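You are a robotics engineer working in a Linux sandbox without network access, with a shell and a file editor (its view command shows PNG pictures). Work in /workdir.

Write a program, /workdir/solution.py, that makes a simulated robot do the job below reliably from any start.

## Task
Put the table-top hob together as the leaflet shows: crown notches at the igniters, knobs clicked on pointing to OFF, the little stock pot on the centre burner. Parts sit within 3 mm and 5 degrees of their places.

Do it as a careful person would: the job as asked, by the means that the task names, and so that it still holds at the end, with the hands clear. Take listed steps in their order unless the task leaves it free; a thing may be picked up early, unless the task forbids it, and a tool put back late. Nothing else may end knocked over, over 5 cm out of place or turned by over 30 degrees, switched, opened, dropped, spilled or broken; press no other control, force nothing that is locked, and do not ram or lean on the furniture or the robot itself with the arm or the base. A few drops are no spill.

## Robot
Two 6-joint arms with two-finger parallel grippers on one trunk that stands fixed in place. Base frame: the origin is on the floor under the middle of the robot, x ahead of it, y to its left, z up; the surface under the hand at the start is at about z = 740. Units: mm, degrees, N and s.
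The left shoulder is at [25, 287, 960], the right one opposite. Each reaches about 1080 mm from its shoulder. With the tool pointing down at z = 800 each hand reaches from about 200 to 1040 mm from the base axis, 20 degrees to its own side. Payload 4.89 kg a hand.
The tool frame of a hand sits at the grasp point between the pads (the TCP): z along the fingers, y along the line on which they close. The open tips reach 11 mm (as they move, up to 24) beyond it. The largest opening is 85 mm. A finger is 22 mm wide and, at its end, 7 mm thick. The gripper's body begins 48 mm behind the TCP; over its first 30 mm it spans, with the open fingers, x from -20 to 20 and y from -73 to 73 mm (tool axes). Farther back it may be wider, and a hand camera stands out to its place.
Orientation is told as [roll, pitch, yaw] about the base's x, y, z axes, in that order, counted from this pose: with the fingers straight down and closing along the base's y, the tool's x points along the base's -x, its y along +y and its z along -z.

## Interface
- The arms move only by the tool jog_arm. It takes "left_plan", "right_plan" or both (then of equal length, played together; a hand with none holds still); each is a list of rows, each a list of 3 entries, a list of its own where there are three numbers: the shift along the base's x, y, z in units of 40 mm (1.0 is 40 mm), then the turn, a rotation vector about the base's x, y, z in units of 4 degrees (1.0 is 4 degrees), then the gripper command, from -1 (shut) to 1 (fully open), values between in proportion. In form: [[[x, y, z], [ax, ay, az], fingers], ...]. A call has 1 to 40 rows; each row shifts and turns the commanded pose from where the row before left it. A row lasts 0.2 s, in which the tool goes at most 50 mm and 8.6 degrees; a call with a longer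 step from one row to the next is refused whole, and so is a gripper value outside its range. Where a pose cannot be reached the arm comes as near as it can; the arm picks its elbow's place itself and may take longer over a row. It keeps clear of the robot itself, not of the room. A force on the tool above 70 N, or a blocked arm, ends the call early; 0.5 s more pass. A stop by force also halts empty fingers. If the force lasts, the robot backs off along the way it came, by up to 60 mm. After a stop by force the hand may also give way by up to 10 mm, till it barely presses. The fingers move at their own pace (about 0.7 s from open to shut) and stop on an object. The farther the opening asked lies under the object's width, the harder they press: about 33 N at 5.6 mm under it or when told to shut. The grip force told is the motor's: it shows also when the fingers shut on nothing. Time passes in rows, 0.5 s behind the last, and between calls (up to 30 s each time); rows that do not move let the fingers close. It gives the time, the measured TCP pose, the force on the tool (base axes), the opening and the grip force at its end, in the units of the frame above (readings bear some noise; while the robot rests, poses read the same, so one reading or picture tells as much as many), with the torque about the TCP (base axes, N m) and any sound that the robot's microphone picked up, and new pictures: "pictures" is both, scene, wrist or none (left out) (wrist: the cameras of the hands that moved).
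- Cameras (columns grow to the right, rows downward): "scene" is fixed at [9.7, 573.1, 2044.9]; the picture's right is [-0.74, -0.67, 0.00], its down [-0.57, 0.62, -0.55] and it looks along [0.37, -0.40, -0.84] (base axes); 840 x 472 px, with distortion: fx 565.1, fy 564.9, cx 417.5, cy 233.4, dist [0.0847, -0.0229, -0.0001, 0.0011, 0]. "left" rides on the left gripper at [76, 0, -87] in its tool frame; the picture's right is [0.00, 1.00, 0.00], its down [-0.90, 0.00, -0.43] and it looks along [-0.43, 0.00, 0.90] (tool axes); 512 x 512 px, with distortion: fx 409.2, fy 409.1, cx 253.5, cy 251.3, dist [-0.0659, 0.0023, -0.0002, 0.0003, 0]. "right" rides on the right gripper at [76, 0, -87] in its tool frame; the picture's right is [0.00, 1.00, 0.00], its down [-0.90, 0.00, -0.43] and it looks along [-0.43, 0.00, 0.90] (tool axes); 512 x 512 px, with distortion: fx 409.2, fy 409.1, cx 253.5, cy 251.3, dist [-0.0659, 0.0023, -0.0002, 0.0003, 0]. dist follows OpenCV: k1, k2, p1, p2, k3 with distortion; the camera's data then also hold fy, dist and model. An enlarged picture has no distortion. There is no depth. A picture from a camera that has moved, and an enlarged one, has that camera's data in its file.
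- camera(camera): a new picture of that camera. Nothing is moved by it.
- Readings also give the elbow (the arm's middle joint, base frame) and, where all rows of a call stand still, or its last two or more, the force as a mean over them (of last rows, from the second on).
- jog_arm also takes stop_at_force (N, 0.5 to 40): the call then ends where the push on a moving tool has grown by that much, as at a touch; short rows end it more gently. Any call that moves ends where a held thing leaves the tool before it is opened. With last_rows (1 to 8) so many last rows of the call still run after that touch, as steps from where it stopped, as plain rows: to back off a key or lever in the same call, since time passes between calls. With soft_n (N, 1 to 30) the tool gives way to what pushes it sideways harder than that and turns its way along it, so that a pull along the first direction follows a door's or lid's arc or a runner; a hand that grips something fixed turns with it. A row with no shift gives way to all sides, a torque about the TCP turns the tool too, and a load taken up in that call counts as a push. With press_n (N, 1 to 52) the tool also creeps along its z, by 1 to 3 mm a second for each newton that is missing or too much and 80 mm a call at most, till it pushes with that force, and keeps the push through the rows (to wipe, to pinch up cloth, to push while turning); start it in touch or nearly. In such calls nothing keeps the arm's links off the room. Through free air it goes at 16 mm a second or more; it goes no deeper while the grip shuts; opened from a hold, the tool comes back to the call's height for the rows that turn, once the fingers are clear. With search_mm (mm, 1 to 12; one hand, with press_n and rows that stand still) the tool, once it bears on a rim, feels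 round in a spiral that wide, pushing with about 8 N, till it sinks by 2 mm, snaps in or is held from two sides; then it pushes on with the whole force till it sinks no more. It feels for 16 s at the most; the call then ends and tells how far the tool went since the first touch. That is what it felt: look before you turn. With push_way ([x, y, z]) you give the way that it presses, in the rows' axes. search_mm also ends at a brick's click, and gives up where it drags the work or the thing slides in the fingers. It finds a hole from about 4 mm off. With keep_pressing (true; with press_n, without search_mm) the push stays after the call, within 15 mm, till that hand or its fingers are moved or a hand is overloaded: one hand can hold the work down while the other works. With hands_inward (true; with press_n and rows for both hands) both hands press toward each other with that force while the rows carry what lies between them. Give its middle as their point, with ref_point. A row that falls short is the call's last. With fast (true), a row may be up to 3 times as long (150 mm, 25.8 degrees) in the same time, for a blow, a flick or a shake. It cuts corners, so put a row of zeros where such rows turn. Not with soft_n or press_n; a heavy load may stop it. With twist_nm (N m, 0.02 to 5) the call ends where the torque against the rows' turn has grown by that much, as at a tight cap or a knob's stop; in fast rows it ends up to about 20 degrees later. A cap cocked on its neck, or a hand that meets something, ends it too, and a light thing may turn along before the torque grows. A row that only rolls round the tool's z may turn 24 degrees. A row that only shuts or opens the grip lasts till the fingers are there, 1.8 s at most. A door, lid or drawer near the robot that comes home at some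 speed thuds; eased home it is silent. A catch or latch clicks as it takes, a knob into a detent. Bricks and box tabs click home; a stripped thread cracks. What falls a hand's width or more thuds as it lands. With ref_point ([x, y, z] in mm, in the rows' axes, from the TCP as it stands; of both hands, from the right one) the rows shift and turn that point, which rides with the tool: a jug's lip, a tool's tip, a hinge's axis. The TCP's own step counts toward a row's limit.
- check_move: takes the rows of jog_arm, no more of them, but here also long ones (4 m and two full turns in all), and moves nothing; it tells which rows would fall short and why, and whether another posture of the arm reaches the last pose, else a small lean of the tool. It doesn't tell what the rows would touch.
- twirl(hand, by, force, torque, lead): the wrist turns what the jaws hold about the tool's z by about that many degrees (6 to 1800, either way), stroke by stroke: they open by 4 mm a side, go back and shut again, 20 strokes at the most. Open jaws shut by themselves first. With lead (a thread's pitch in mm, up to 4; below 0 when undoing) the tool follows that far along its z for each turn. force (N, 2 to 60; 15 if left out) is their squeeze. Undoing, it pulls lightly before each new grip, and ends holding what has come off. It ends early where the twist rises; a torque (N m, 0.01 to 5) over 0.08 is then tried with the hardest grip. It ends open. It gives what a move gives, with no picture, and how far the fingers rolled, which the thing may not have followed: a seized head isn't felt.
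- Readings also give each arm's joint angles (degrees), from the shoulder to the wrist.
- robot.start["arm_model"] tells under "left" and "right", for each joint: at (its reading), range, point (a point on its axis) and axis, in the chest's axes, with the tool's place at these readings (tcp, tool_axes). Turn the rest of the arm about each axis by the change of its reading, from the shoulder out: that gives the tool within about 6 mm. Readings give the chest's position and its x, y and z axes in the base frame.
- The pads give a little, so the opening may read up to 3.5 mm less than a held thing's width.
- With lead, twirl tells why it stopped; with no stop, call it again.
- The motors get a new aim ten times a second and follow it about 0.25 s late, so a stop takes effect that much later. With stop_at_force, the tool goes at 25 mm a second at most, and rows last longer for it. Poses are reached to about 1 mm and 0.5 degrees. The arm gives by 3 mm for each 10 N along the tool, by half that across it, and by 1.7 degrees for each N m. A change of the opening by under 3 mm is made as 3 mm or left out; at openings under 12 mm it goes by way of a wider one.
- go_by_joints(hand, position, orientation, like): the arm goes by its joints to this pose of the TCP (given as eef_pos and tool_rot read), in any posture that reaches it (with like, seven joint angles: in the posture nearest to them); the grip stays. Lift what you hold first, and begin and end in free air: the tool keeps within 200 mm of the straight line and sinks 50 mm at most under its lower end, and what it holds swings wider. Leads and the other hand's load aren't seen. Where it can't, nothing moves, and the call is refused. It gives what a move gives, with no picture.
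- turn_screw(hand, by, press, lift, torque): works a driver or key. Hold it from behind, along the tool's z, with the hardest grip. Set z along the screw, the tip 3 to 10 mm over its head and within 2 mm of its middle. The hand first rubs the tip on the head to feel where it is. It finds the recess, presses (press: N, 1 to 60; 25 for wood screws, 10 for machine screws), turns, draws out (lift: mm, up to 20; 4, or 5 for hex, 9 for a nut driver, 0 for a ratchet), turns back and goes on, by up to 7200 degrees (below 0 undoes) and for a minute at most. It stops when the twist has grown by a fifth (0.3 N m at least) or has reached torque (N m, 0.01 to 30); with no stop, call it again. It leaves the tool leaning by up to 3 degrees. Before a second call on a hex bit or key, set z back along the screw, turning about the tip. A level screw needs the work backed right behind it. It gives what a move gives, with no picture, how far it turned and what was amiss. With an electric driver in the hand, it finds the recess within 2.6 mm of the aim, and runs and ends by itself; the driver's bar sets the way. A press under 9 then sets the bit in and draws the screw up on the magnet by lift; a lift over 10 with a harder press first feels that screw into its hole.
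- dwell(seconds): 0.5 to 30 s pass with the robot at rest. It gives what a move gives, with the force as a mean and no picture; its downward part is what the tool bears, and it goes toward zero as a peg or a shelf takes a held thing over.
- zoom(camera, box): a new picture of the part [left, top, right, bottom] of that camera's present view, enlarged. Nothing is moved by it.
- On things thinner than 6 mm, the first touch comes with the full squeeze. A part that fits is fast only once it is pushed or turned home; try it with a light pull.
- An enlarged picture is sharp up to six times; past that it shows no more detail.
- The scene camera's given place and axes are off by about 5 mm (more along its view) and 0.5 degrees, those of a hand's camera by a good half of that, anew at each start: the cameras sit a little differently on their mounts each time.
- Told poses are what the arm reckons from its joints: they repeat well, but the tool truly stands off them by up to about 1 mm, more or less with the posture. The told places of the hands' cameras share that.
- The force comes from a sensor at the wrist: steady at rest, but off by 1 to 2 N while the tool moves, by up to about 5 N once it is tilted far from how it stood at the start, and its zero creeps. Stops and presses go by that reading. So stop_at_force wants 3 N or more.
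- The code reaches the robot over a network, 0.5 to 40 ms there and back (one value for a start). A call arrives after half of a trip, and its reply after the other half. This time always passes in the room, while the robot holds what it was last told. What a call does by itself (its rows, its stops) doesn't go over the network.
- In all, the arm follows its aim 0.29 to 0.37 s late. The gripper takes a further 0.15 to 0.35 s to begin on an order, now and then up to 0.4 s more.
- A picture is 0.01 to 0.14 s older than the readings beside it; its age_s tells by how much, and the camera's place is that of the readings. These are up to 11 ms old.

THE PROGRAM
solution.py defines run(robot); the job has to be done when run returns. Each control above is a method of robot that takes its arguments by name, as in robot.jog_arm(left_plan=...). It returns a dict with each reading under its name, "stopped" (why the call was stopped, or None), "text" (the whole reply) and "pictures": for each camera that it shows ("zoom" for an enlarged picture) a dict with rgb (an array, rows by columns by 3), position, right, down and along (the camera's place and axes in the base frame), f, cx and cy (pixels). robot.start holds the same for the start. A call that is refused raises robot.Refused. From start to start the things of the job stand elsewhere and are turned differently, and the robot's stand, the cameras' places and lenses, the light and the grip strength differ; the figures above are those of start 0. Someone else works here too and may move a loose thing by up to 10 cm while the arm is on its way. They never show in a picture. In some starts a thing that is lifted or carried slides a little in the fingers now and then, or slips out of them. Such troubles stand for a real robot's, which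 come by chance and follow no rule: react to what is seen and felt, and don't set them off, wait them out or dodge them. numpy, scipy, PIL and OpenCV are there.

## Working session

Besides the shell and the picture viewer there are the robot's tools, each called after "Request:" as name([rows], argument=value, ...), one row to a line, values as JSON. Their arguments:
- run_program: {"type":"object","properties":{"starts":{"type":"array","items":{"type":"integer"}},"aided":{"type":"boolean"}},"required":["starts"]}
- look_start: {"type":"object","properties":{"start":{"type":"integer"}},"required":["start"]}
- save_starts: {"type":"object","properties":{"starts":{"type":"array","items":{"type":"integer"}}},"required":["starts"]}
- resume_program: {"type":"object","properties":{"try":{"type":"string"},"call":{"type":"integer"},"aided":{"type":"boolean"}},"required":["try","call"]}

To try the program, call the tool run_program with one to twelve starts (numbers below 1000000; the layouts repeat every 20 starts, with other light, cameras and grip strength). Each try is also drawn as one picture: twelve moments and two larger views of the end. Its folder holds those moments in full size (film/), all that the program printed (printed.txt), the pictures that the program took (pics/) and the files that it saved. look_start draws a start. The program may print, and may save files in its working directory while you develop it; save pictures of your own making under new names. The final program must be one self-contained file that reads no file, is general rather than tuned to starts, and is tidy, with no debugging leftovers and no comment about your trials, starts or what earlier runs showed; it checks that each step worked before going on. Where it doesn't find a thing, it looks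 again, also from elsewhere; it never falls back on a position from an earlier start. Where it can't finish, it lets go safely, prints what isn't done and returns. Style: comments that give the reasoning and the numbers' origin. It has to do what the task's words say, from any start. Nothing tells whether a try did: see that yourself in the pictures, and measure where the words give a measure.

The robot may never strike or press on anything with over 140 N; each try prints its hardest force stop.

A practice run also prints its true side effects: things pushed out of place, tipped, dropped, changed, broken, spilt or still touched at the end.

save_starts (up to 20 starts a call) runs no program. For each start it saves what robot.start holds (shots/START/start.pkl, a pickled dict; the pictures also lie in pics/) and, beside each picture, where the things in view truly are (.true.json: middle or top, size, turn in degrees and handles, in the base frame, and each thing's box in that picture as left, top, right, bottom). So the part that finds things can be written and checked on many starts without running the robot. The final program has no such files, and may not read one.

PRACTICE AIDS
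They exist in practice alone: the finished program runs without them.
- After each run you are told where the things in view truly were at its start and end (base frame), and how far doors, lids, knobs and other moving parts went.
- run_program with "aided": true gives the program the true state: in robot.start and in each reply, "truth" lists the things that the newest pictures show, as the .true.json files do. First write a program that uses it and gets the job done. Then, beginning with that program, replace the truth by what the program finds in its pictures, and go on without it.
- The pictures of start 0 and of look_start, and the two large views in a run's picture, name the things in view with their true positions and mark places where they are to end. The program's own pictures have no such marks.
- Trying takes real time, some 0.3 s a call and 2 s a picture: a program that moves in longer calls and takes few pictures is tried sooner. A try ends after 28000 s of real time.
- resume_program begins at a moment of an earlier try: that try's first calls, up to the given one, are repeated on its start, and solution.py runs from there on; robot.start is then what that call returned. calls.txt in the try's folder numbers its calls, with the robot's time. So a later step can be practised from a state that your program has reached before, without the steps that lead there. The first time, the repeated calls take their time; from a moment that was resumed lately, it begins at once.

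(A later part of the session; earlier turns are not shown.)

```bash
cd /workdir && cat src/f_bench.py
```

```text
# ---------------------------------------------------------------- the bench

# Shares of a part's edges that have to show. Other things pass for up to 0.3 of a small part, and the
# hob's rails for 0.42 of a grate, so a find under SURE counts only when nothing better turns up.
SURE, LIKELY = 0.48, 0.35
STRAY = 100.0  # how far someone may move a loose thing
RELAYS = [pose((PANEL, side * PITCH / 2, 0)) for side in (1, -1)]  # bare panel between the spindles
# Middles of the patches of table that are searched, in the hob's frame, the likely ones first.
PATCHES = [(0, 400), (250, 400), (240, 100), (260, -300), (-20, -430),
           (0, 130), (0, -130), (0, 650), (300, 650), (300, -520), (-20, -600)]


class Thing:
    def __init__(self, kind, at, support, hob):
        self.kind, self.at, self.support = kind, at, support
        self.hob = hob  # as the arm that measured the thing finds it
        self.doubted = False  # it may have moved: still an obstacle, but to be looked for again

    def middle(self):
        return apply(self.at, (0, 0, self.kind.shape.top / 2))


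def within_range(thing, points, margin):
    """Whether the thing could touch any of the points if it were moved."""
    shape, (x, y, z) = thing.kind.shape, thing.at[:3, 3]
    low = points[points[:, 2] < z + shape.top + margin]
    return (np.hypot(low[:, 0] - x, low[:, 1] - y) < shape.radius + STRAY).any()


class Bench:
    """Knows what is where, and takes the hands about without touching any of it."""

    def __init__(self, robot):
        self.arms = [Arm(robot, "left"), Arm(robot, "right")]
        self.seats = seats()
        self.hob_shape, self.leaflet = hob_shape(), leaflet_shape()
        self.hob = None
        self.things, self.trays = [], []
        self.mishaps = []  # which hand had trouble, and in what pose
        self.busy = None  # the arm that is out over the table

    def unfitted(self):
        fitted = [seat.thing for seat in self.seats]
        return [thing for thing in self.things if thing not in fitted]

    def loose(self, kind):
        return [thing for thing in self.unfitted() if thing.kind is kind and not thing.doubted]

    def lacking(self, kind):
        return sum(seat.kind is kind and not seat.thing for seat in self.seats) - len(self.loose(kind))

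    def gaps(self, points, but=None, most=30.0):
        """How far each point is from everything except the table."""
        shapes = [(self.hob_shape, self.hob), (self.leaflet, self.hob)]
        shapes += [(tray, np.eye(4)) for tray in self.trays]
        shapes += [(thing.kind.shape, thing.at) for thing in self.things if thing is not but]
        return np.min([shape.gaps(apply(inverse(where), points), most) for shape, where in shapes], 0)

    def ground(self, points):
        """The points of the table, the trays or the hob's plate that lie under these."""
        points = points * (1, 1, 0) + (0, 0, TABLE)
        for tray in self.trays:
            points[tray.gaps(points) < 0, 2] = TABLE + TRAY
        points[self.hob_shape.solids[0](apply(inverse(self.hob), points) * (1, 1, 0) - (0, 0, 1)), 2] = TABLE + PLATE
        return points

    def places(self, centre, radius, step):
        """A grid of spots where a part may lie. The leaflet is left out: its drawings aren't parts."""
        places = self.ground(grid(span(radius, step), span(radius, step), [0]) + centre)
        x, y, _ = apply(inverse(self.hob), places).T
        return places[(x < 380) | (np.abs(y) > 250)]

    # ------------------------------------------------------------ getting about

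    def lifted(self, arm, start, end, margin):
        """Both poses, raised till the hand and its load pass between them with margin mm to spare."""
        points = hand_points(round(max(arm.opening, arm.order)), 8)
        if arm.load:
            shape = arm.load.kind.shape
            underside = shape.thinned(150).points * (1, 1, 0)
            points = np.vstack([points, apply(arm.held, underside)])
        far = np.linalg.norm((end - start)[:3, 3]) > 80
        # Loose things may have been moved. A load doesn't go high for the tall ones: it could fall.
        strays = [thing for thing in self.unfitted()
                  if far and thing is not arm.load and not (arm.load and thing.kind.large)]
        for level in min(start[2, 3], end[2, 3]) + np.arange(0, 300, 6):
            ends = [shifted(where, (0, 0, max(0, level - where[2, 3]))) for where in (start, end)]
            swept = np.vstack([apply(where, points) for where in [ends[0]] + arm.steps(*ends, 15)])
            if swept[:, 2].min() > TABLE + margin and self.gaps(swept, arm.load, margin).min() >= margin:
                topmost = not all(arm.reaches(shifted(where, (0, 0, 6)), 2) for where in ends)
                if topmost or not any(within_range(thing, swept, margin) for thing in strays):
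                    break
        return ends

    def route(self, arm, target):
        """The corners of the way on which a small load is least over anything but flat ground.

        If it slips there, it lands upright and free. It goes up onto the hob only at the hob's side,
        and then along the panel, or before, over or behind the burners.
        """
        radius = arm.load.kind.shape.radius
        rim = Shape().circle(radius, 7.5).points  # over the rails, which hardly tip it
        start, end = arm.at @ arm.held, target @ arm.held
        (_, y0, z0), (x1, y1, z1) = apply(inverse(self.hob), [start[:3, 3], end[:3, 3]])
        turned = [hand @ arm.held for hand in arm.steps(arm.at, target, 15)]

        def corner(x, y):
            point = apply(self.hob, (x, y, min(z0, z1)))
            near = min(turned, key=lambda where: np.linalg.norm(where[:3, 3] - point))
            return shifted(near, point - near[:3, 3])

        def risk(way):
            middles = np.vstack([np.linspace(a[:3, 3], b[:3, 3], round(apart(a, b) / 8), endpoint=False)
                                 for a, b in zip(way, way[1:])])
            rims = (self.ground(middles)[:, None] + rim).reshape(-1, 3)
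            uneven = (self.gaps(rims, arm.load, 1.0) < 0) | (rims[:, 2] - self.ground(rims)[:, 2] > 30)
            high_from_the_start = len(way) == 2 and abs(y0) > 250
            return len(middles) * (1 + high_from_the_start / 2) + 4 * uneven.reshape(len(middles), -1).any(1).sum()

        side = np.clip(y0, -270 - radius, 270 + radius)
        ways = [[start, corner(x, side), corner(x, y1), end] for x in (PANEL + 8, -75, x1, 80)]
        ways = [way for way in ways if all(arm.reaches(where @ inverse(arm.held), 4) for where in way[1:3])]
        return [where @ inverse(arm.held) for where in min(ways + [[start, end]], key=risk)]

    def travel(self, arm, target):
        """Up, across and down. A load is carried low and gently, in case it should slip."""
        if self.busy not in (None, arm):
            self.park(self.busy)
        self.busy = arm
        margin, stride = (25, 45) if not arm.load else (12, 20 if arm.load.kind.large else 30)
        winding = arm.load and not arm.load.kind.large and apart(arm.at, target) > 80
        corners = self.route(arm, target) if winding else [arm.at, target]
        way = [where for leg in zip(corners, corners[1:]) for where in self.lifted(arm, *leg, margin)]
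        arm.move(*way, stride=stride)
        if way[-1][2, 3] > target[2, 3] + 0.5:
            arm.move(target, stride=5, stop_at_force=10)  # by feel: something may have been moved there

    def park(self, arm):
        """Out to the arm's own side, 280 mm over the tallest thing and clear of the other's reach."""
        target = pose(arm.base + (260, 300 * arm.sign, 190), 30 * arm.sign)
        if self.hob is None:
            arm.move(target)
        else:
            self.travel(arm, target)
        self.busy = None

    def viewpoints(self, arm, point, distance):
        """One steep look at the point, and a second from at least 30 degrees off with a free view."""
        options = []
        for yaw, tilt in grid(np.arange(0, 360, 20), np.arange(10, 51, 5)):
            where = viewpoint(point, distance, yaw, tilt)
            if arm.reaches(where, 25):
                options.append((tilt + 0.05 * abs(arm.posture(where)[1]), where))
        chosen = []
        for _, where in sorted(options, key=lambda option: option[0]):
            eye = where @ LENS
            if chosen and eye[:3, 2] @ (chosen[0] @ LENS)[:3, 2] > np.cos(np.radians(32)):
                continue
            sight = point + np.outer(np.linspace(0.25, 1, 20), eye[:3, 3] - point)
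            if self.gaps(apply(where, hand_points(FULL, 8))).min() >= 30 and self.gaps(sight).min() > 15:
                chosen.append(where)
            if len(chosen) == 2:
                return chosen
        return None

    def observer(self, point, distance, arm=None):
        """An arm that can see the point twice (the given one or else the nearer), and from where."""
        for choice in sorted(self.arms, key=lambda a: (a is not arm, np.linalg.norm(a.base - point))):
            looks = self.viewpoints(choice, point, distance)
            if looks:
                return choice, looks
        raise Hitch("no hand can look there")

    def look_from(self, arm, where):
        arm.order = FULL
        self.travel(arm, where)

    # ------------------------------------------------------------ the hob and the cameras

    def find_hob(self):
        arm = self.arms[0]
        self.park(self.arms[1])
        # From 540 mm the camera takes in 600 mm of table; the first look is straight ahead.
        for x, y in ((600, 70), (600, -150), (600, 300), (800, 70), (450, 70)):
            middle = np.array([x, y, TABLE + PLATE])
            arm.move(viewpoint(middle, 540, 0, 15 if x < 700 else 30))
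            view = arm.picture(middle, 999)
            poses = [pose(middle, yaw) for yaw in span(24, 3)]
            shifts = grid(span(250, 4), span(250, 4), [0])
            scores = scan(self.hob_shape, view, poses, shifts, 4, 100)
            turn, shift = np.unravel_index(scores.argmax(), scores.shape)
            where, support = fit(self.hob_shape, shifted(poses[turn], shifts[shift]), [view],
                                 (5, 5, 5, 0.3, 0.3, 2), 5)
            if support > 0.7:
                self.hob, self.busy = where, arm
                return
        raise Hitch("the hob is nowhere in sight")

    def calibrate(self, arm):
        """Finds how the camera really sits on the hand, from looks at the hob from all round."""
        views = []
        # Turning round shows the camera's shift, and the looks at both ends show the hob's yaw.
        for y, yaw, tilt in ((-120, -25, 30), (0, -10, 45), (0, 55, 30), (140, 0, 10), (100, -85, 35),
                             (0, -140, 20)):
            point = apply(self.hob, (-50, y * arm.sign, 0))
            where = viewpoint(point, 330, yaw * arm.sign, tilt)
            if arm.reaches(where):
                self.look_from(arm, where)
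                views.append(arm.picture(point, 150))
        mount_loose, hob = (3, 3, 3, 0.4, 0.4, 0.4), self.hob
        for reach in (5, 2):
            hob, support = fit(self.hob_shape, hob, views, (5, 5, 5, 0.2, 0.2, 1), reach, mount_loose)
        if support < 0.6:
            raise Hitch("the looks at the hob don't agree")
        # Pictures leave the height open by 2 mm, as much as the tips have to spare: so touch the panel.
        spot = hob @ RELAYS[arm.sign < 0] @ pose((0, 0, tip_depth(0)))
        arm.order = 0
        self.travel(arm, shifted(spot, (0, 0, 10)))
        if arm.feel(shifted(spot, (0, 0, -6)), stride=1.5, stop_at_force=3):
            hob = shifted(hob, (0, 0, np.clip(arm.at[2, 3] - spot[2, 3], -3, 3)))
        arm.move(shifted(spot, (0, 0, 40)))
        arm.hob = self.hob = fit(self.hob_shape, hob, views, (2, 2, 0, 0.1, 0.1, 1), 2, mount_loose)[0]
        arm.mount = inverse(views[0].told) @ views[0].pose

    # ------------------------------------------------------------ the parts

    def locate(self, arm, kind, rough, views, slack, lost=False):
        """A part's pose near the rough one, and its support. One that was lost may lie any way up."""
        if kind.large:
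            where, support = refine(kind, rough, views, 3 * slack, leanings(0, 8 * lost, 4))
        else:
            rough = pose(rough[:3, 3], yaw_of(rough))
            where, support = refine(kind, rough, views, slack, leanings(0, 40 if lost else 30, 10))
        if lost and (kind.on_side or kind.on_head):
            leans = leanings(75, 135, 15) * bool(kind.on_side) + leanings(150, 180, 10) * bool(kind.on_head)
            where, support = max((where, support), refine(kind, rough, views, 2 * slack, leans),
                                 key=lambda option: evidence(kind, views, *option))
        levels = [0, TRAY - PLATE, -PLATE] + [seat.at[2, 3] for seat in self.seats if seat.kind is kind]
        level = min(arm.hob[2, 3] + np.array(levels), key=lambda level: abs(level - where[2, 3]))
        if tilt_of(where) < 10 and abs(level - where[2, 3]) < 3:
            flat = pose((*where[:2, 3], level), yaw_of(where))
            flat = fit(kind.shape, flat, views, (1, 1, 0.3, 0, 0, bool(kind.period)))[0]
            # Two looks disagree by up to a millimetre, which can pass for a lean: so each is judged
            # by itself. And a part that does lean has its middle off the ground.
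            singly = np.mean([fit(kind.shape, flat, [view], (1, 1, 0, 0, 0, 0), 1.0)[1] for view in views])
            if singly > 0.9 * support or where[2, 3] < level:
                return flat, support
        points = apply(where, kind.fallen.points)
        buried = np.quantile((self.ground(points) - points)[:, 2], 0.9) > 3
        return where, 0.0 if buried else support

    def discounted(self, view):
        view.discount(self.hob_shape, self.hob)
        for thing in self.things:
            if not thing.doubted:
                view.discount(thing.kind.shape, thing.at)
        return view

    def survey(self, kinds, centre, radius, distance, spare):
        """What may be parts of these kinds round the centre, each measured in two close-ups.

        Of each kind it follows up spare guesses more than are lacking.
        """
        arm, looks = self.observer(centre, distance)
        self.look_from(arm, looks[0])
        wide = arm.picture(centre, 1.3 * radius)
        self.trays += felt_patches(wide)
        self.discounted(wide)
        guesses = []
        for kind in kinds:
            lost = next((thing for thing in self.things if thing.doubted and thing.kind is kind), None)
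            step = 5 if kind.large else 2.5
            places = self.places(centre, radius, step)
            for thing in self.things:
                if not thing.doubted and (thing.kind is kind or not (lost or thing.kind.large)):
                    keep_off = 12 if kind.large else thing.kind.shape.radius
                    places = places[np.hypot(*(places - thing.at[:3, 3])[:, :2].T) > keep_off]
            if lost:  # it may lie on top of something
                places = np.vstack([places + (0, 0, rise) for rise in (0, 15, 30, 45)])
            count = self.lacking(kind) + spare + 2 * bool(lost)
            guesses += [(kind, where, bool(lost)) for where in candidates(kind, wide, places, step, count, lost)]
        if not guesses:
            return []
        firsts = [arm.close_up(kind, where) for kind, where, _ in guesses]
        self.look_from(arm, looks[1])
        found = []
        for (kind, where, lost), first in zip(guesses, firsts):
            views = [self.discounted(view) for view in (first, arm.close_up(kind, where))]
            for rough in [where, at_depth(kind, where, views)] if lost else [where]:
                where, support = self.locate(arm, kind, rough, views, 5, lost)
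                found.append(Thing(kind, where, support, arm.hob))
                found[-1].evidence = evidence(kind, views, where, support)
        return found

    def accept(self, found, least):
        """Takes in the best finds; each replaces the nearest doubted part of its kind."""
        for new in sorted(found, key=lambda thing: -thing.support):
            if new.support > least and self.lacking(new.kind) > 0 and not self.taken(new):
                doubted = [old for old in self.things if old.doubted and old.kind is new.kind]
                if doubted:
                    self.things.remove(min(doubted, key=lambda old: apart(old.at, new.at)))
                self.things.append(new)

    def taken(self, new):
        """Whether a known part already stands where this one seems to be."""
        return any(apart(new.at, old.at) < 0.8 * (new.kind.shape.radius + old.kind.shape.radius) / 2
                   and abs(old.at[2, 3] - new.at[2, 3]) < (12 if old.kind is new.kind else 4)
                   for old in self.things if not old.doubted and old.kind.large == new.kind.large)

    def search(self, kinds):
        """Round the places where parts were last known, then patch by patch, till these kinds are all found."""
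        patches = [(apply(self.hob, (x, y, TRAY - PLATE * (x > 120 or abs(y) > 250))), 220, (0,))
                   for x, y in PATCHES]
        found = []
        for distance, spare in ((420, 0), (340, 2)):
            near = [(thing.middle(), 1.5 * STRAY, (0, 15, 30, 45)) for thing in self.things if thing.doubted]
            for centre, radius, rises in near + patches:
                if not any(self.lacking(kind) > 0 for kind in kinds):
                    return
                with contextlib.suppress(Hitch):
                    found += self.survey(centre, radius, distance, rises, spare)
                self.accept(found, SURE)
            self.accept(found, LIKELY)

    def measure(self, arm, thing):
        """The pose of a part that was just put down, from two looks."""
        kind = thing.kind
        arm, looks = self.observer(thing.middle(), 380 if kind.large else 260, arm)
        views = []
        for where in looks:
            self.look_from(arm, where)
            views.append(arm.close_up(kind, thing.at))
        thing.at, thing.support = self.locate(arm, kind, thing.at, views, 4)
        thing.hob = arm.hob
```

```bash
cd /workdir && cat src/g_work.py; cat dev/hooks.py dev/drops.py dev/resume.py dev/st.py dev/reloc.py dev/mk.sh dev/mkr.sh
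```

```text
# ---------------------------------------------------------------- planning a grip

ROOM = 11.0  # how much wider than a part the fingers come down over it
SLACK = 5.0  # and how much they open to let it go
CANT = 7.0  # the pot's lip stands out 4 mm, so a pad that lies on lip and wall over 32 mm leans by this
SNAP = 1.4  # how far a knob goes down as it clicks
TRIES = 8  # goes at one seat
HOVER = 28.0  # height over its seat from which a part is lined up


def grip_pose(kind, spot, yaw, lean):
    """The hand in the part's frame. Leaning lowers a corner of the pads, so the tips go up."""
    rise = 8 * abs(np.sin(np.radians(lean)))
    cant = -CANT * np.sign(spot[1]) if kind is POT else 0
    return pose(yaw=yaw) @ pose(np.add(spot, (0, 0, rise)), 0, lean, cant) @ pose((0, 0, tip_depth(kind.width)))


def hover_pose(kind, hand):
    """Over the seat and a little beyond it, so that the camera sees it past the part."""
    beyond = 0 if kind.large else 11 if kind in (BEZEL, KNOB) else kind.shape.radius  # the panel is narrow
    return shifted(hand, pose(yaw=yaw_of(hand))[:3, 0] * beyond + (0, 0, HOVER))


def rate_grips(bench, arm, kind, where, lean, thing, opening):
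    """The grips with which this arm gets at a part standing there: (spot, yaw, merit, hand)."""
    points = np.vstack([hand_points(round(kind.width + extra), 3) for extra in (0, opening)])
    grips = []
    for spot in kind.spots:
        for yaw in kind.yaws:
            hand = where @ grip_pose(kind, spot, yaw, lean)
            needed = [hand, shifted(hand, (0, 0, 130 if kind is POT else 80))]
            if not all(map(arm.reaches, needed + [hover_pose(kind, hand)] * (opening == SLACK))):
                continue
            cloud = apply(hand, points)
            gap = bench.gaps(cloud, thing, 1.0).min()
            if gap > -1 and cloud[:, 2].min() > TABLE - 0.5:
                # The tips always end close over something, so room at the sides is judged 6 mm higher.
                room = bench.gaps(cloud + (0, 0, 6), thing, 6.0).min()
                troubles = sum(1 + 2 * (abs(wrap(yaw_of(hand) - yaw_of(old))) < 25)
                               for which, old in bench.mishaps if which is arm and apart(hand, old) < 60)
                grips.append((spot, yaw, 4 * gap + room - abs(arm.posture(hand)[1]) / 90 - troubles, hand))
    return grips


Plan = collections.namedtuple("Plan", "merit arm thing grip seat turn")


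def plans(bench, things, seat, lean):
    """Every way to bring one of the things to the seat in one go."""
    kind = seat.kind
    for arm in bench.arms:
        puts = rate_grips(bench, arm, kind, arm.hob @ seat.at, lean, things[0], SLACK)
        for thing in things if puts else ():
            for spot, yaw, merit, hand in rate_grips(bench, arm, kind, thing.at, lean, thing, ROOM):
                # The camera should see a crown's notch.
                merit -= 2 * np.cos(np.radians(yaw)) * (kind.period == 360) + abs(lean) / 4
                for put_spot, put_yaw, put_merit, put in puts:
                    if put_spot == spot and (put_yaw - yaw) % (kind.period or 1) == 0:
                        yield Plan(merit + put_merit - abs(arm.spin(hand, put)) / 90, arm, thing,
                                   grip_pose(kind, spot, yaw, lean), seat, put_yaw - yaw)


def relay_seats(bench, thing):
    """The free spots on the panel where a small part can wait for a new grip."""
    rim = Shape().circle(thing.kind.shape.radius, 5).points
    return [Seat("relay", thing.kind, *spot[:3, 3]) for spot in RELAYS
            if not thing.kind.large and bench.gaps(apply(bench.hob @ spot, rim), thing).min() > 2]


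def choose_plan(bench, things, seat):
    """An upright hand if it reaches; else a small lean, a change of hands, a greater lean, or None."""
    waiting = any(apart(things[0].at, bench.hob @ spot) < 10 for spot in RELAYS)
    relays = [] if waiting else relay_seats(bench, things[0])
    for targets, leans in (([seat], [0]), ([seat], [-10, 10]), (relays, [0]), (relays, [-10, 10, -20, 20]),
                           ([seat] + relays, [-20, 20, -30, 30])):
        options = [plan for target in targets for lean in leans for plan in plans(bench, things, target, lean)]
        if options:
            return max(options, key=lambda plan: plan.merit)
    return None


# ---------------------------------------------------------------- picking and placing


def take(bench, arm, thing, grip):
    kind = thing.kind
    arm.order = kind.width + ROOM
    bench.travel(arm, thing.at @ grip @ pose((0, 0, 60)))
    view = arm.close_up(kind, thing.at)
    where, support = fit(kind.shape, thing.at, [view], (2, 2, 0.2, 0.2, 0.2, 1.5 * bool(kind.period)), 2.5)
    if support < LIKELY or colour_share(kind, view, where) < 0.4:
        raise Hitch("it isn't where it was")
    thing.at, hand = where, where @ grip
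    # Two stages: the second makes up for what the first was off by.
    arm.move(hand @ pose((0, 0, 14)), stride=5, stop_at_force=6)
    arm.feel(hand, stride=4, stop_at_force=6)
    if arm.miss(hand) > 2.5:
        raise Hitch("the fingers met something")
    arm.grip(0)
    arm.load, arm.held, arm.origin = thing, inverse(arm.at) @ thing.at, arm.at
    if abs(arm.opening - kind.width) > 3:
        let_go(arm)
        raise Hitch("the grip isn't of the right width")


def holding(arm):
    return arm.load is not None and arm.opening > max(0.8, arm.load.kind.width - 6)


def look_at_load(arm):
    """Finds how the part sits in the fingers now: it may have sagged or slid."""
    if not holding(arm):
        raise Hitch("it slipped out")
    kind, expected = arm.load.kind, arm.at @ arm.held
    view = arm.close_up(kind, expected)
    tips = arm.at @ pose((0, 0, 5 - tip_depth(kind.width)))
    turns = grid(span(8, 2), span(16, 2), [0]) if kind.large else grid(span(5, 5), span(20, 5), [0])
    poses = [tips @ nudge(np.r_[0, 0, 0, turn]) @ inverse(tips) @ expected for turn in turns]
    shifts = grid(span(8, 1), [0], span(6, 1)) @ arm.at[:3, :3].T
    scores = scan(kind.shape, view, poses, shifts, 1.5)
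    turn, shift = np.unravel_index(scores.argmax(), scores.shape)
    # One picture hardly tells a small part's lean from a shift, so it counts only if it shows plainly.
    kept, slid = (fit(kind.shape, start, [view], (1, 1, 0.7, lean, lean, 1.5 * bool(kind.period)))
                  for start, lean in ((expected, 1.5 * kind.large), (shifted(poses[turn], shifts[shift]), 1.5)))
    where, support = slid if slid[1] > kept[1] + 0.06 else kept
    if support < LIKELY:
        raise Hitch("it can't be made out in the fingers")
    if kind is POT:
        # No handle shows, but a pot that has gone sideways has swung about the fingers.
        (x0, y0, _), (x1, y1, _) = (apply(inverse(at), tips[:3, 3]) for at in (expected, where))
        where = where @ pose(yaw=np.degrees(np.arctan2(y1, x1) - np.arctan2(y0, x0)))
    arm.held = inverse(arm.at) @ where


def sight_seat(arm, seat):
    """The seat's pose as this same camera sees it now, so that its errors cancel with the load's."""
    where = arm.hob @ seat.at
    if seat.landmark is None:
        return where
    shape = Shape().add(seat.landmark).add(arm.load.kind.shape, inverse(where) @ arm.at @ arm.held, edges=False)
    view = arm.picture(where[:3, 3], max(55, 1.2 * np.abs(seat.landmark.points).max()))
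    seen, support = fit(shape, where, [view], (1.5, 1.5, 0.1, 0, 0, 0), 2.0)
    if support < LIKELY:
        raise Hitch("its seat doesn't look right")
    return seen


def put(bench, arm, seat, turn):
    def hand_for(where):
        return where @ pose(yaw=turn) @ inverse(arm.held)

    def depth():
        return seat.kind.shape.top - apply(inverse(arm.held), (0, 0, -tip_depth(seat.kind.width)))[2]

    taken = depth()
    arm.move(shifted(arm.at, (0, 0, 30)), stride=8)
    look_at_load(arm)
    if depth() < 0.55 * taken:
        raise Hitch("it hangs by its edge")
    hover = hover_pose(seat.kind, hand_for(arm.hob @ seat.at))
    bench.travel(arm, bench.lifted(arm, hover, hover, 8)[0])
    look_at_load(arm)
    hand = hand_for(sight_seat(arm, seat))
    fingers = apply(hand, hand_points(round(seat.kind.width), 3))
    if not arm.reaches(hand, 0) or bench.gaps(fingers, arm.load, 1.0).min() < -2.5:
        raise Hitch("it has slid too far in the fingers")
    bench.travel(arm, shifted(hand, (0, 0, HOVER)))
    for height in (19, 12):
        arm.move(shifted(hand, (0, 0, height)), stride=5, stop_at_force=6)
    sink(arm, seat, hand)
    let_go(arm)


def sink(arm, seat, hand):
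    """Lowers the part till its seat bears it."""
    kind = seat.kind
    clicks = kind is KNOB and seat.landmark is not None
    goal = (hand @ arm.held)[2, 3] + SNAP * clicks

    def proud():
        if not holding(arm):
            raise Hitch("it slipped out")
        return (arm.at @ arm.held)[2, 3] - goal

    arm.feel(shifted(hand, (0, 0, -3)), stride=2, stop_at_force=7 if kind is POT else 4)  # it weighs 7 N
    if proud() > 1.2:
        # It stands on a lead-in: push a little harder, and give way sideways.
        arm.rise(-3 - proud(), stride=1.5, stop_at_force=10, soft_n=2)
    if proud() > 2.5:
        look_at_load(arm)  # it may be home after all, having slid down in the fingers
    if proud() > 2.5 and not kind.large:
        arm.jog([STILL] * 3, press_n=10, search_mm=4, push_way=[0, 0, -1])
    for aside in ((2, 0), (-2, 0), (0, 2), (0, -2)) if kind in (CENTRE_GRATE, SIDE_GRATE) else ():
        if proud() > 2.5:  # a foot is on a rail; the pocket has 1.5 mm of play
            arm.feel(shifted(hand, (*aside, 12)), stride=3)
            arm.feel(shifted(hand, (*aside, -3)), stride=2, stop_at_force=4)
    if proud() > 2.5:
        raise Hitch("it doesn't sink into its seat")
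    if clicks:
        # A push fit takes 30 N at most, for which the arm gives 9 mm. It lets go again at over 15 N.
        arm.rise(-18, stride=1.5, stop_at_force=30)
        if not arm.rise(24, stride=1, stop_at_force=4) or proud() > 2:
            raise Hitch("it hasn't clicked on")


def let_go(arm):
    arm.load.at, arm.load = arm.at @ arm.held, None
    arm.grip(arm.opening + SLACK + 1)
    arm.move(arm.at @ pose((0, 0, 45)), stride=10)


def set_down(bench, arm, grip):
    """Puts the load on a free spot of the panel or back where it came from, whichever is nearer."""
    kind, hands = arm.load.kind, [arm.origin]
    for seat in relay_seats(bench, arm.load):
        for yaw in range(0, 360, 15):
            hand = arm.hob @ seat.at @ pose(yaw=yaw) @ grip
            fingers = apply(hand, hand_points(round(kind.width + SLACK), 3))
            if arm.reaches(hand) and bench.gaps(fingers + (0, 0, 2), arm.load).min() > 1:
                hands.append(hand)
    hand = min(hands, key=lambda hand: arm.miss(hand) + abs(arm.spin(arm.at, hand)))
    if apart(arm.at, hand) > 5:
        arm.rise(HOVER, stride=5, stop_at_force=30)
    bench.travel(arm, shifted(hand, (0, 0, HOVER)))
    arm.feel(hand, stride=3, stop_at_force=4)
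    let_go(arm)


def recover(bench, plan):
    """Leaves the hand empty and clear, and the part to be looked for again."""
    arm = plan.arm
    bench.mishaps += [(arm, arm.at), (arm, plan.thing.at @ plan.grip)]
    plan.thing.doubted = True
    with contextlib.suppress(Hitch):
        if holding(arm):
            set_down(bench, arm, plan.grip)
    with contextlib.suppress(Hitch):
        if holding(arm):
            arm.rise(-150, stride=4, stop_at_force=4)
        if arm.load:
            let_go(arm)
        else:
            arm.move(arm.at @ pose((0, 0, 45)), stride=10)


def fault(thing, seat):
    """What is wrong with the way the part sits, or None. The limits are a little under the task's.

    Nothing centres the pot, so there the limit also leaves a millimetre for the error in measuring.
    """
    off = inverse(thing.hob @ seat.at) @ thing.at
    if np.hypot(*off[:2, 3]) > (2.0 if seat.kind is POT else 2.7) or abs(off[2, 3]) > 2:
        return "it sits off its place"
    if tilt_of(off) > 4.5 or abs(wrap(yaw_of(off), seat.kind.period or 1)) > 3.5:
        return "it sits askew"
    return None


def bring(bench, seat):
    """Takes a part to its seat, or to the panel on its way there."""
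    things = bench.loose(seat.kind)
    for thing in things:
        if seat.kind is not KNOB and not fault(thing, seat):  # it fell into place; a knob needs its push
            seat.thing = thing
            return
    # One that is already on the hob goes first, since it may be in the way.
    on_hob = [thing for thing in things if thing.at[2, 3] > TABLE + PLATE - 10]
    for group in [[thing] for thing in on_hob] + [[thing for thing in things if thing not in on_hob]]:
        plan = group and choose_plan(bench, group, seat)
        if plan:
            break
    else:
        for thing in things:
            thing.doubted = True  # it may have been measured badly
        raise Hitch("there is no way to grip it")
    arm, thing = plan.arm, plan.thing
    try:
        take(bench, arm, thing, plan.grip)
        put(bench, arm, plan.seat, plan.turn)
        bench.measure(arm, thing)
        if thing.support < LIKELY:
            raise Hitch("it isn't where it was put")
    except Hitch:
        recover(bench, plan)
        raise
    if plan.seat is seat:
        problem = fault(thing, seat)
        if problem:
            raise Hitch(problem)
        seat.thing = thing


def assemble(bench):
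    bench.find_hob()
    for arm in bench.arms:
        bench.calibrate(arm)
    bench.search([seat.kind for seat in bench.seats])
    for seat in bench.seats:
        tries = 0
        while not seat.thing:
            tries += 1
            if tries > TRIES:
                return  # what follows would stand on it or come out of order
            bench.search([seat.kind])
            if not bench.loose(seat.kind):
                raise Hitch(f"{seat.name}: it is nowhere to be seen")
            try:
                bring(bench, seat)
            except Hitch as hitch:
                print(f"{seat.name}: {hitch}")


def run(robot):
    bench = Bench(robot)
    try:
        assemble(bench)
    except Hitch as hitch:
        print(hitch)
    with contextlib.suppress(Hitch):
        bench.park(bench.busy or bench.arms[0])
    left = [seat.name for seat in bench.seats if not seat.thing]
    print("Not done: " + ", ".join(left) if left else "The hob is put together.")


# ======== development hooks (not part of the solution)
import sys, time, pickle, traceback, os
np.set_printoptions(precision=2, suppress=True, linewidth=200)
_LOG = open("log.txt", "w", buffering=1)
_T = {"t": 0.0, "n": 0, "calls": 0, "bench": None}
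def _log(*a): print(f"[{_T['calls']} {_T['t']:.0f}s]", *a, file=_LOG)
def _p(w): return f"{w[:3,3].round(2)} y{yaw_of(w):.1f} t{tilt_of(w):.1f}"
def _h(w): return _p(inverse(_T["bench"].hob) @ w) if _T["bench"].hob is not None else _p(w)
_print = print
def print(*a, **k):
    _print(*a, **k)
    if "file" not in k: _log("PRINT", *a)
_binit = Bench.__init__
def _bi(self, robot): _binit(self, robot); _T["bench"] = self
Bench.__init__ = _bi
_jog = Arm.jog
def _j(self, rows, **o):
    r = _jog(self, rows, **o); _T["t"] = r["t"]; _T["calls"] += 1
    extra = [l[:200] for l in r["text"].split("\n") if l and not l.startswith(("left_", "right_", "chest", "t:")) and "joints allow" not in l]
    if o or extra or not np.any([np.abs(np.r_[x]).max() for x in rows]):
        _log("  jog", self.side, len(rows), o, _h(self.at), "F", r[self.side + "_contact_force"], "w", self.opening, extra)
    return r
Arm.jog = _j
_pic = Arm.picture
def _pc(self, point, radius):
    v = _pic(self, point, radius); _T["calls"] += 1; v.n = _T["calls"]
    os.makedirs("v", exist_ok=True)
    cv2.imwrite(f"v/{v.n}.png", v.rgb[..., ::-1].astype(np.uint8))
    pickle.dump(dict(f=v.f, centre=v.centre, told=v.told, mount=self.mount, at=self.at, opening=self.opening, hob=self.hob, side=self.side, held=self.held, load=self.load and self.load.kind.name), open(f"v/{v.n}.pkl", "wb"))
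    return v
Arm.picture = _pc
_fit = fit
def fit(shape, where, views, loose, *a, **k):
    w, s = _fit(shape, where, views, loose, *a, **k)
    who = sys._getframe(1).f_code.co_name
    if who not in ("refine", "locate", "<listcomp>"):
        d = inverse(where) @ w
        _log("  fit", who, [v.n for v in views], _h(w), "d", d[:3, 3].round(2), turn_between(np.eye(4), d).round(1), f"s{s:.2f}")
    return w, s
_refine = refine
def refine(kind, rough, views, slack):
    w, s = _refine(kind, rough, views, slack)
    _log("  refine", kind.name, [v.n for v in views], _h(rough), "->", _h(w), f"s{s:.2f}")
    return w, s
_cal = Bench.calibrate
def _c(self, arm):
    _cal(self, arm); _log("CAL", arm.side, arm.hob[:3, 3].round(2), turn_between(np.eye(4), arm.hob).round(2), arm.mount[:3, 3].round(2))
Bench.calibrate = _c
_sur = Bench.survey
def _s(self, centre, *a):
    _log("SURVEY", apply(inverse(self.hob), centre).round(), a)
    try: return _sur(self, centre, *a)
    except Hitch as h: _log("  survey hitch", h); raise
Bench.survey = _s
_acc = Bench.accept
def _a(self, found, least):
    n = list(self.things); _acc(self, found, least)
    for t in self.things:
        if t not in n: _log("  FOUND", t.kind.name, _h(t.at), f"s{t.support:.2f}")
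Bench.accept = _a
_cand = candidates
def candidates(kind, view, places, step, count):
    out = _cand(kind, view, places, step, count)
    for w in out: _log("  cand", kind.name, _h(w), f"c{scan(kind.shape, view, [w], np.zeros((1, 3)), step)[0, 0] * colour_share(kind, view, w)[0]:.2f}")
    return out
_cp = choose_plan
def choose_plan(bench, things, seat):
    t = time.process_time(); p = _cp(bench, things, seat)
    if p is None: _log("NOPLAN", seat.name, [_h(x.at) for x in things], f"cpu {time.process_time()-t:.1f}"); return p
    _log("PLAN", seat.name, "->", p.seat.name, p.arm.side, _h(p.thing.at), "grip", _p(p.grip), "turn", p.turn, f"merit {p.merit:.1f} cpu {time.process_time()-t:.1f}")
    return p
_lal = look_at_load
def look_at_load(arm):
    old = arm.held; _lal(arm); d = arm.held @ inverse(old)
    _log("  held", _p(arm.held), "moved", (arm.held - old)[:3, 3].round(2), turn_between(old, arm.held).round(1))
_sink = sink
def sink(arm, seat, hand, *a):
    _log("  goal", _h(hand), "now off", (arm.at - hand)[:3, 3].round(2), turn_between(hand, arm.at).round(1))
    try: _sink(arm, seat, hand, *a)
    finally: _log("  SUNK", seat.name, "off", (arm.at - hand)[:3, 3].round(2), turn_between(hand, arm.at).round(1))
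_fault = fault
def fault(thing, seat):
    f = _fault(thing, seat)
    if apart(thing.at, thing.hob @ seat.at) < 30: _log("RESULT", seat.name, _p(inverse(thing.hob @ seat.at) @ thing.at), f"s{thing.support:.2f}", f)
    return f
_route = Bench.route
def _rt(self, arm, target):
    w = _route(self, arm, target); _log("  route", [(inverse(self.hob) @ c @ arm.held)[:3, 3].round() for c in w]); return w
Bench.route = _rt
_run = run
def run(robot):
    try: _run(robot)
    except Exception:
        _log(traceback.format_exc()); raise
    finally: _print(f"t {_T['t']:.0f} cpu {time.process_time():.0f}")
_slab = Shape.slab
def _sl(self, corners, top): self.corners = corners; return _slab(self, corners, top)
Shape.slab = _sl
def _dump(bench):
    st = bench.arms[0].robot.start
    start = {"arm_model": st["arm_model"], "chest position": st["chest position"],
             "pictures": {s: {k: st["pictures"][s][k] for k in ("f", "cx", "cy")} for s in ("left", "right")}}
    os.makedirs("state", exist_ok=True)
    pickle.dump(dict(start=start, arms=[(a.mount, a.hob, a.order) for a in bench.arms], hob=bench.hob,
                     things=[(t.kind.name, t.at, t.support, t.doubted) for t in bench.things],
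                     seats=[bench.things.index(s.thing) if s.thing else None for s in bench.seats],
                     trays=[t.corners for t in bench.trays], busy=bench.busy and bench.busy.side, mishaps=[(a.side, m) for a, m in bench.mishaps]),
                open(f"state/{_T['calls']}.pkl", "wb"))
_bring = bring
def bring(bench, seat): _dump(bench); return _bring(bench, seat)
_search = Bench.search
def _se(self, kinds):
    if any(self.lacking(k) > 0 for k in kinds): _dump(self)
    return _search(self, kinds)
Bench.search = _se

# ======== development: lets go of the load at random moments of a carry
import random
_R = random.Random()
_jog2 = Arm.jog
_RATE = 0.0045
def _dj(self, rows, **o):
    who = [f.name for f in traceback.extract_stack()]
    if self.load is not None and self.order == 0 and "put" in who and "sink" not in who and "let_go" not in who and holding(self):
        k = next((i for i in range(len(rows)) if _R.random() < _RATE), None)
        if k is not None:
            wide = self.opening + 9
            plan = [[[float(v) / 40 for v in s], [float(v) / 4 for v in t], -1.0 if i < k - 1 else float(2 * wide / FULL - 1)]
                    for i, (s, t) in enumerate((list(rows) + [STILL] * 3)[:k + 2])][:40]
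            r = self.take_in(self.robot.jog_arm(**{self.side + "_plan": plan}, pictures="none")); _T["calls"] += 1
            _log("INJECTED", self.load.kind.name, _h(self.at @ self.held))
            r = _jog2(self, [STILL] * 2)
            r["stopped"] = "injected: the held thing left the tool"
            return r
    return _jog2(self, rows, **o)
Arm.jog = _dj


# ======== resume harness
import base64
class _Proxy:
    def __init__(self, robot, start): self._r, self.start = robot, start
    def __getattr__(self, k): return getattr(self._r, k)
def _restore(robot):
    S = pickle.loads(base64.b64decode(_STATE))
    start = dict(robot.start if "left_eef_pos" in robot.start else robot.dwell(seconds=0.5)); start.update(S["start"])
    for p in start["pictures"].values(): p["rgb"] = np.zeros((512, 512, 3))
    b = Bench(_Proxy(robot, start)); b.hob = S["hob"]; b.mishaps = [(b.arms[m[0] == "right"], m[1]) for m in S["mishaps"] if isinstance(m, tuple)]
    for a, (m, h, o) in zip(b.arms, S["arms"]): a.mount, a.hob, a.order = m, h, o
    K = {s.kind.name: s.kind for s in b.seats}
    for n, at, s, d in S["things"]:
        b.things.append(Thing(K[n], at, s, b.hob)); b.things[-1].doubted = d
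    for s, i in zip(b.seats, S["seats"]): s.thing = None if i is None else b.things[i]
    b.trays = [Shape().slab(c, TABLE + TRAY + 1) for c in S["trays"]]
    b.busy = {a.side: a for a in b.arms}.get(S["busy"])
    return b
def _go(b):
    b.find_hob = lambda: None; b.calibrate = lambda arm: None
    assemble(b); b.park(b.busy or b.arms[0])
def run(robot):
    try: _go(_restore(robot))
    except Exception:
        _log(traceback.format_exc()); raise
exec(open('/workdir/dev/dv.py').read())
import base64,time
def state(run,n=None):
    d=glob.glob(f'/workdir/runs/{run}')[0]
    if n is None: n=max(int(os.path.basename(f)[:-4]) for f in glob.glob(d+'/state/*.pkl'))
    S=pickle.load(open(f'{d}/state/{n}.pkl','rb'))
    class R: start=dict(pickle.load(open('/workdir/shots/0/start.pkl','rb')),**S['start'])
    b=Bench(R); b.hob=S['hob']
    b.mishaps=[(b.arms[m[0]=='right'],m[1]) for m in S['mishaps'] if isinstance(m,tuple)]
    for a,(m,h,o) in zip(b.arms,S['arms']): a.mount,a.hob,a.order=m,h,o
    K={s.kind.name:s.kind for s in b.seats}
    for n,at,s,d in S['things']: b.things.append(Thing(K[n],at,s,b.hob)); b.things[-1].doubted=d
    for s,i in zip(b.seats,S['seats']): s.thing=None if i is None else b.things[i]
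    b.trays=[Shape().slab(c,TABLE+TRAY+1) for c in S['trays']]
    return b
def hp(b,w): d=inverse(b.hob)@w; return f'{d[:3,3].round(1)} y{yaw_of(d):.0f} t{tilt_of(d):.1f}'
exec(open('/workdir/dev/st.py').read())
import multiprocessing as mp
K={k.name:k for k in KINDS}
def job(run):
    b=state(run); st=int(run.split('start')[1])%20; out=[]
    for l in open(f'/workdir/runs/{run}/log.txt'):
        if 'PLAN' in l: break
        m=re.search(r'refine (.*?) \[(\d+), (\d+)\] \[(.*?)\] y(\S+) t',l)
        if not m: continue
        kind=K[m[1]]; V=[RV(f'/workdir/runs/{run}',int(n)) for n in m.group(2,3)]
        r=b.hob@pose([float(x) for x in m[4].split()],float(m[5])); r=pose(r[:3,3],yaw_of(r))
        arm=b.arms[V[0].r['side']=='right']
        w,s=b.locate(arm,kind,r,V,7 if kind.large else 5)
        d=min((c-w[:3,3] for n,c,y in TRUTH[st] if n==kind.name),key=np.linalg.norm,default=np.full(3,99.))
        out.append((run,kind.name,m.group(2,3),s,tilt_of(w),d))
    return out
if __name__=='__main__':
    runs=[os.path.basename(d) for p in sys.argv[2:] for d in glob.glob(f'/workdir/runs/{p}_*')]
    R=sum(mp.Pool(2).map(job,runs),[])
    pickle.dump(R,open(sys.argv[1],'wb'))
    for k in K:
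        T=[r for r in R if r[1]==k and np.linalg.norm(r[5])<6]; F=[r for r in R if r[1]==k and np.linalg.norm(r[5])>=6]
        if not T: continue
        s=np.array([r[3] for r in T]); d=np.array([r[5] for r in T])
        print(f'{k:14s} n{len(T):3d} true min {s.min():.2f} med {np.median(s):.2f} tilted {sum(r[4]>0.5 for r in T)} err rms {np.sqrt((d**2).mean(0))} | false n{len(F)} top', np.sort([r[3] for r in F])[::-1][:4])
cd /workdir && cat src/*.py dev/hooks.py $@ > solution.py && python -c "import ast;ast.parse(open('solution.py').read())" && date
#!/bin/sh
# dev/mkr.sh state.pkl [extra]
cd /workdir; cat src/*.py dev/hooks.py dev/resume.py $2 > solution.py; echo "_STATE = '$(base64 -w0 $1)'" >> solution.py
```

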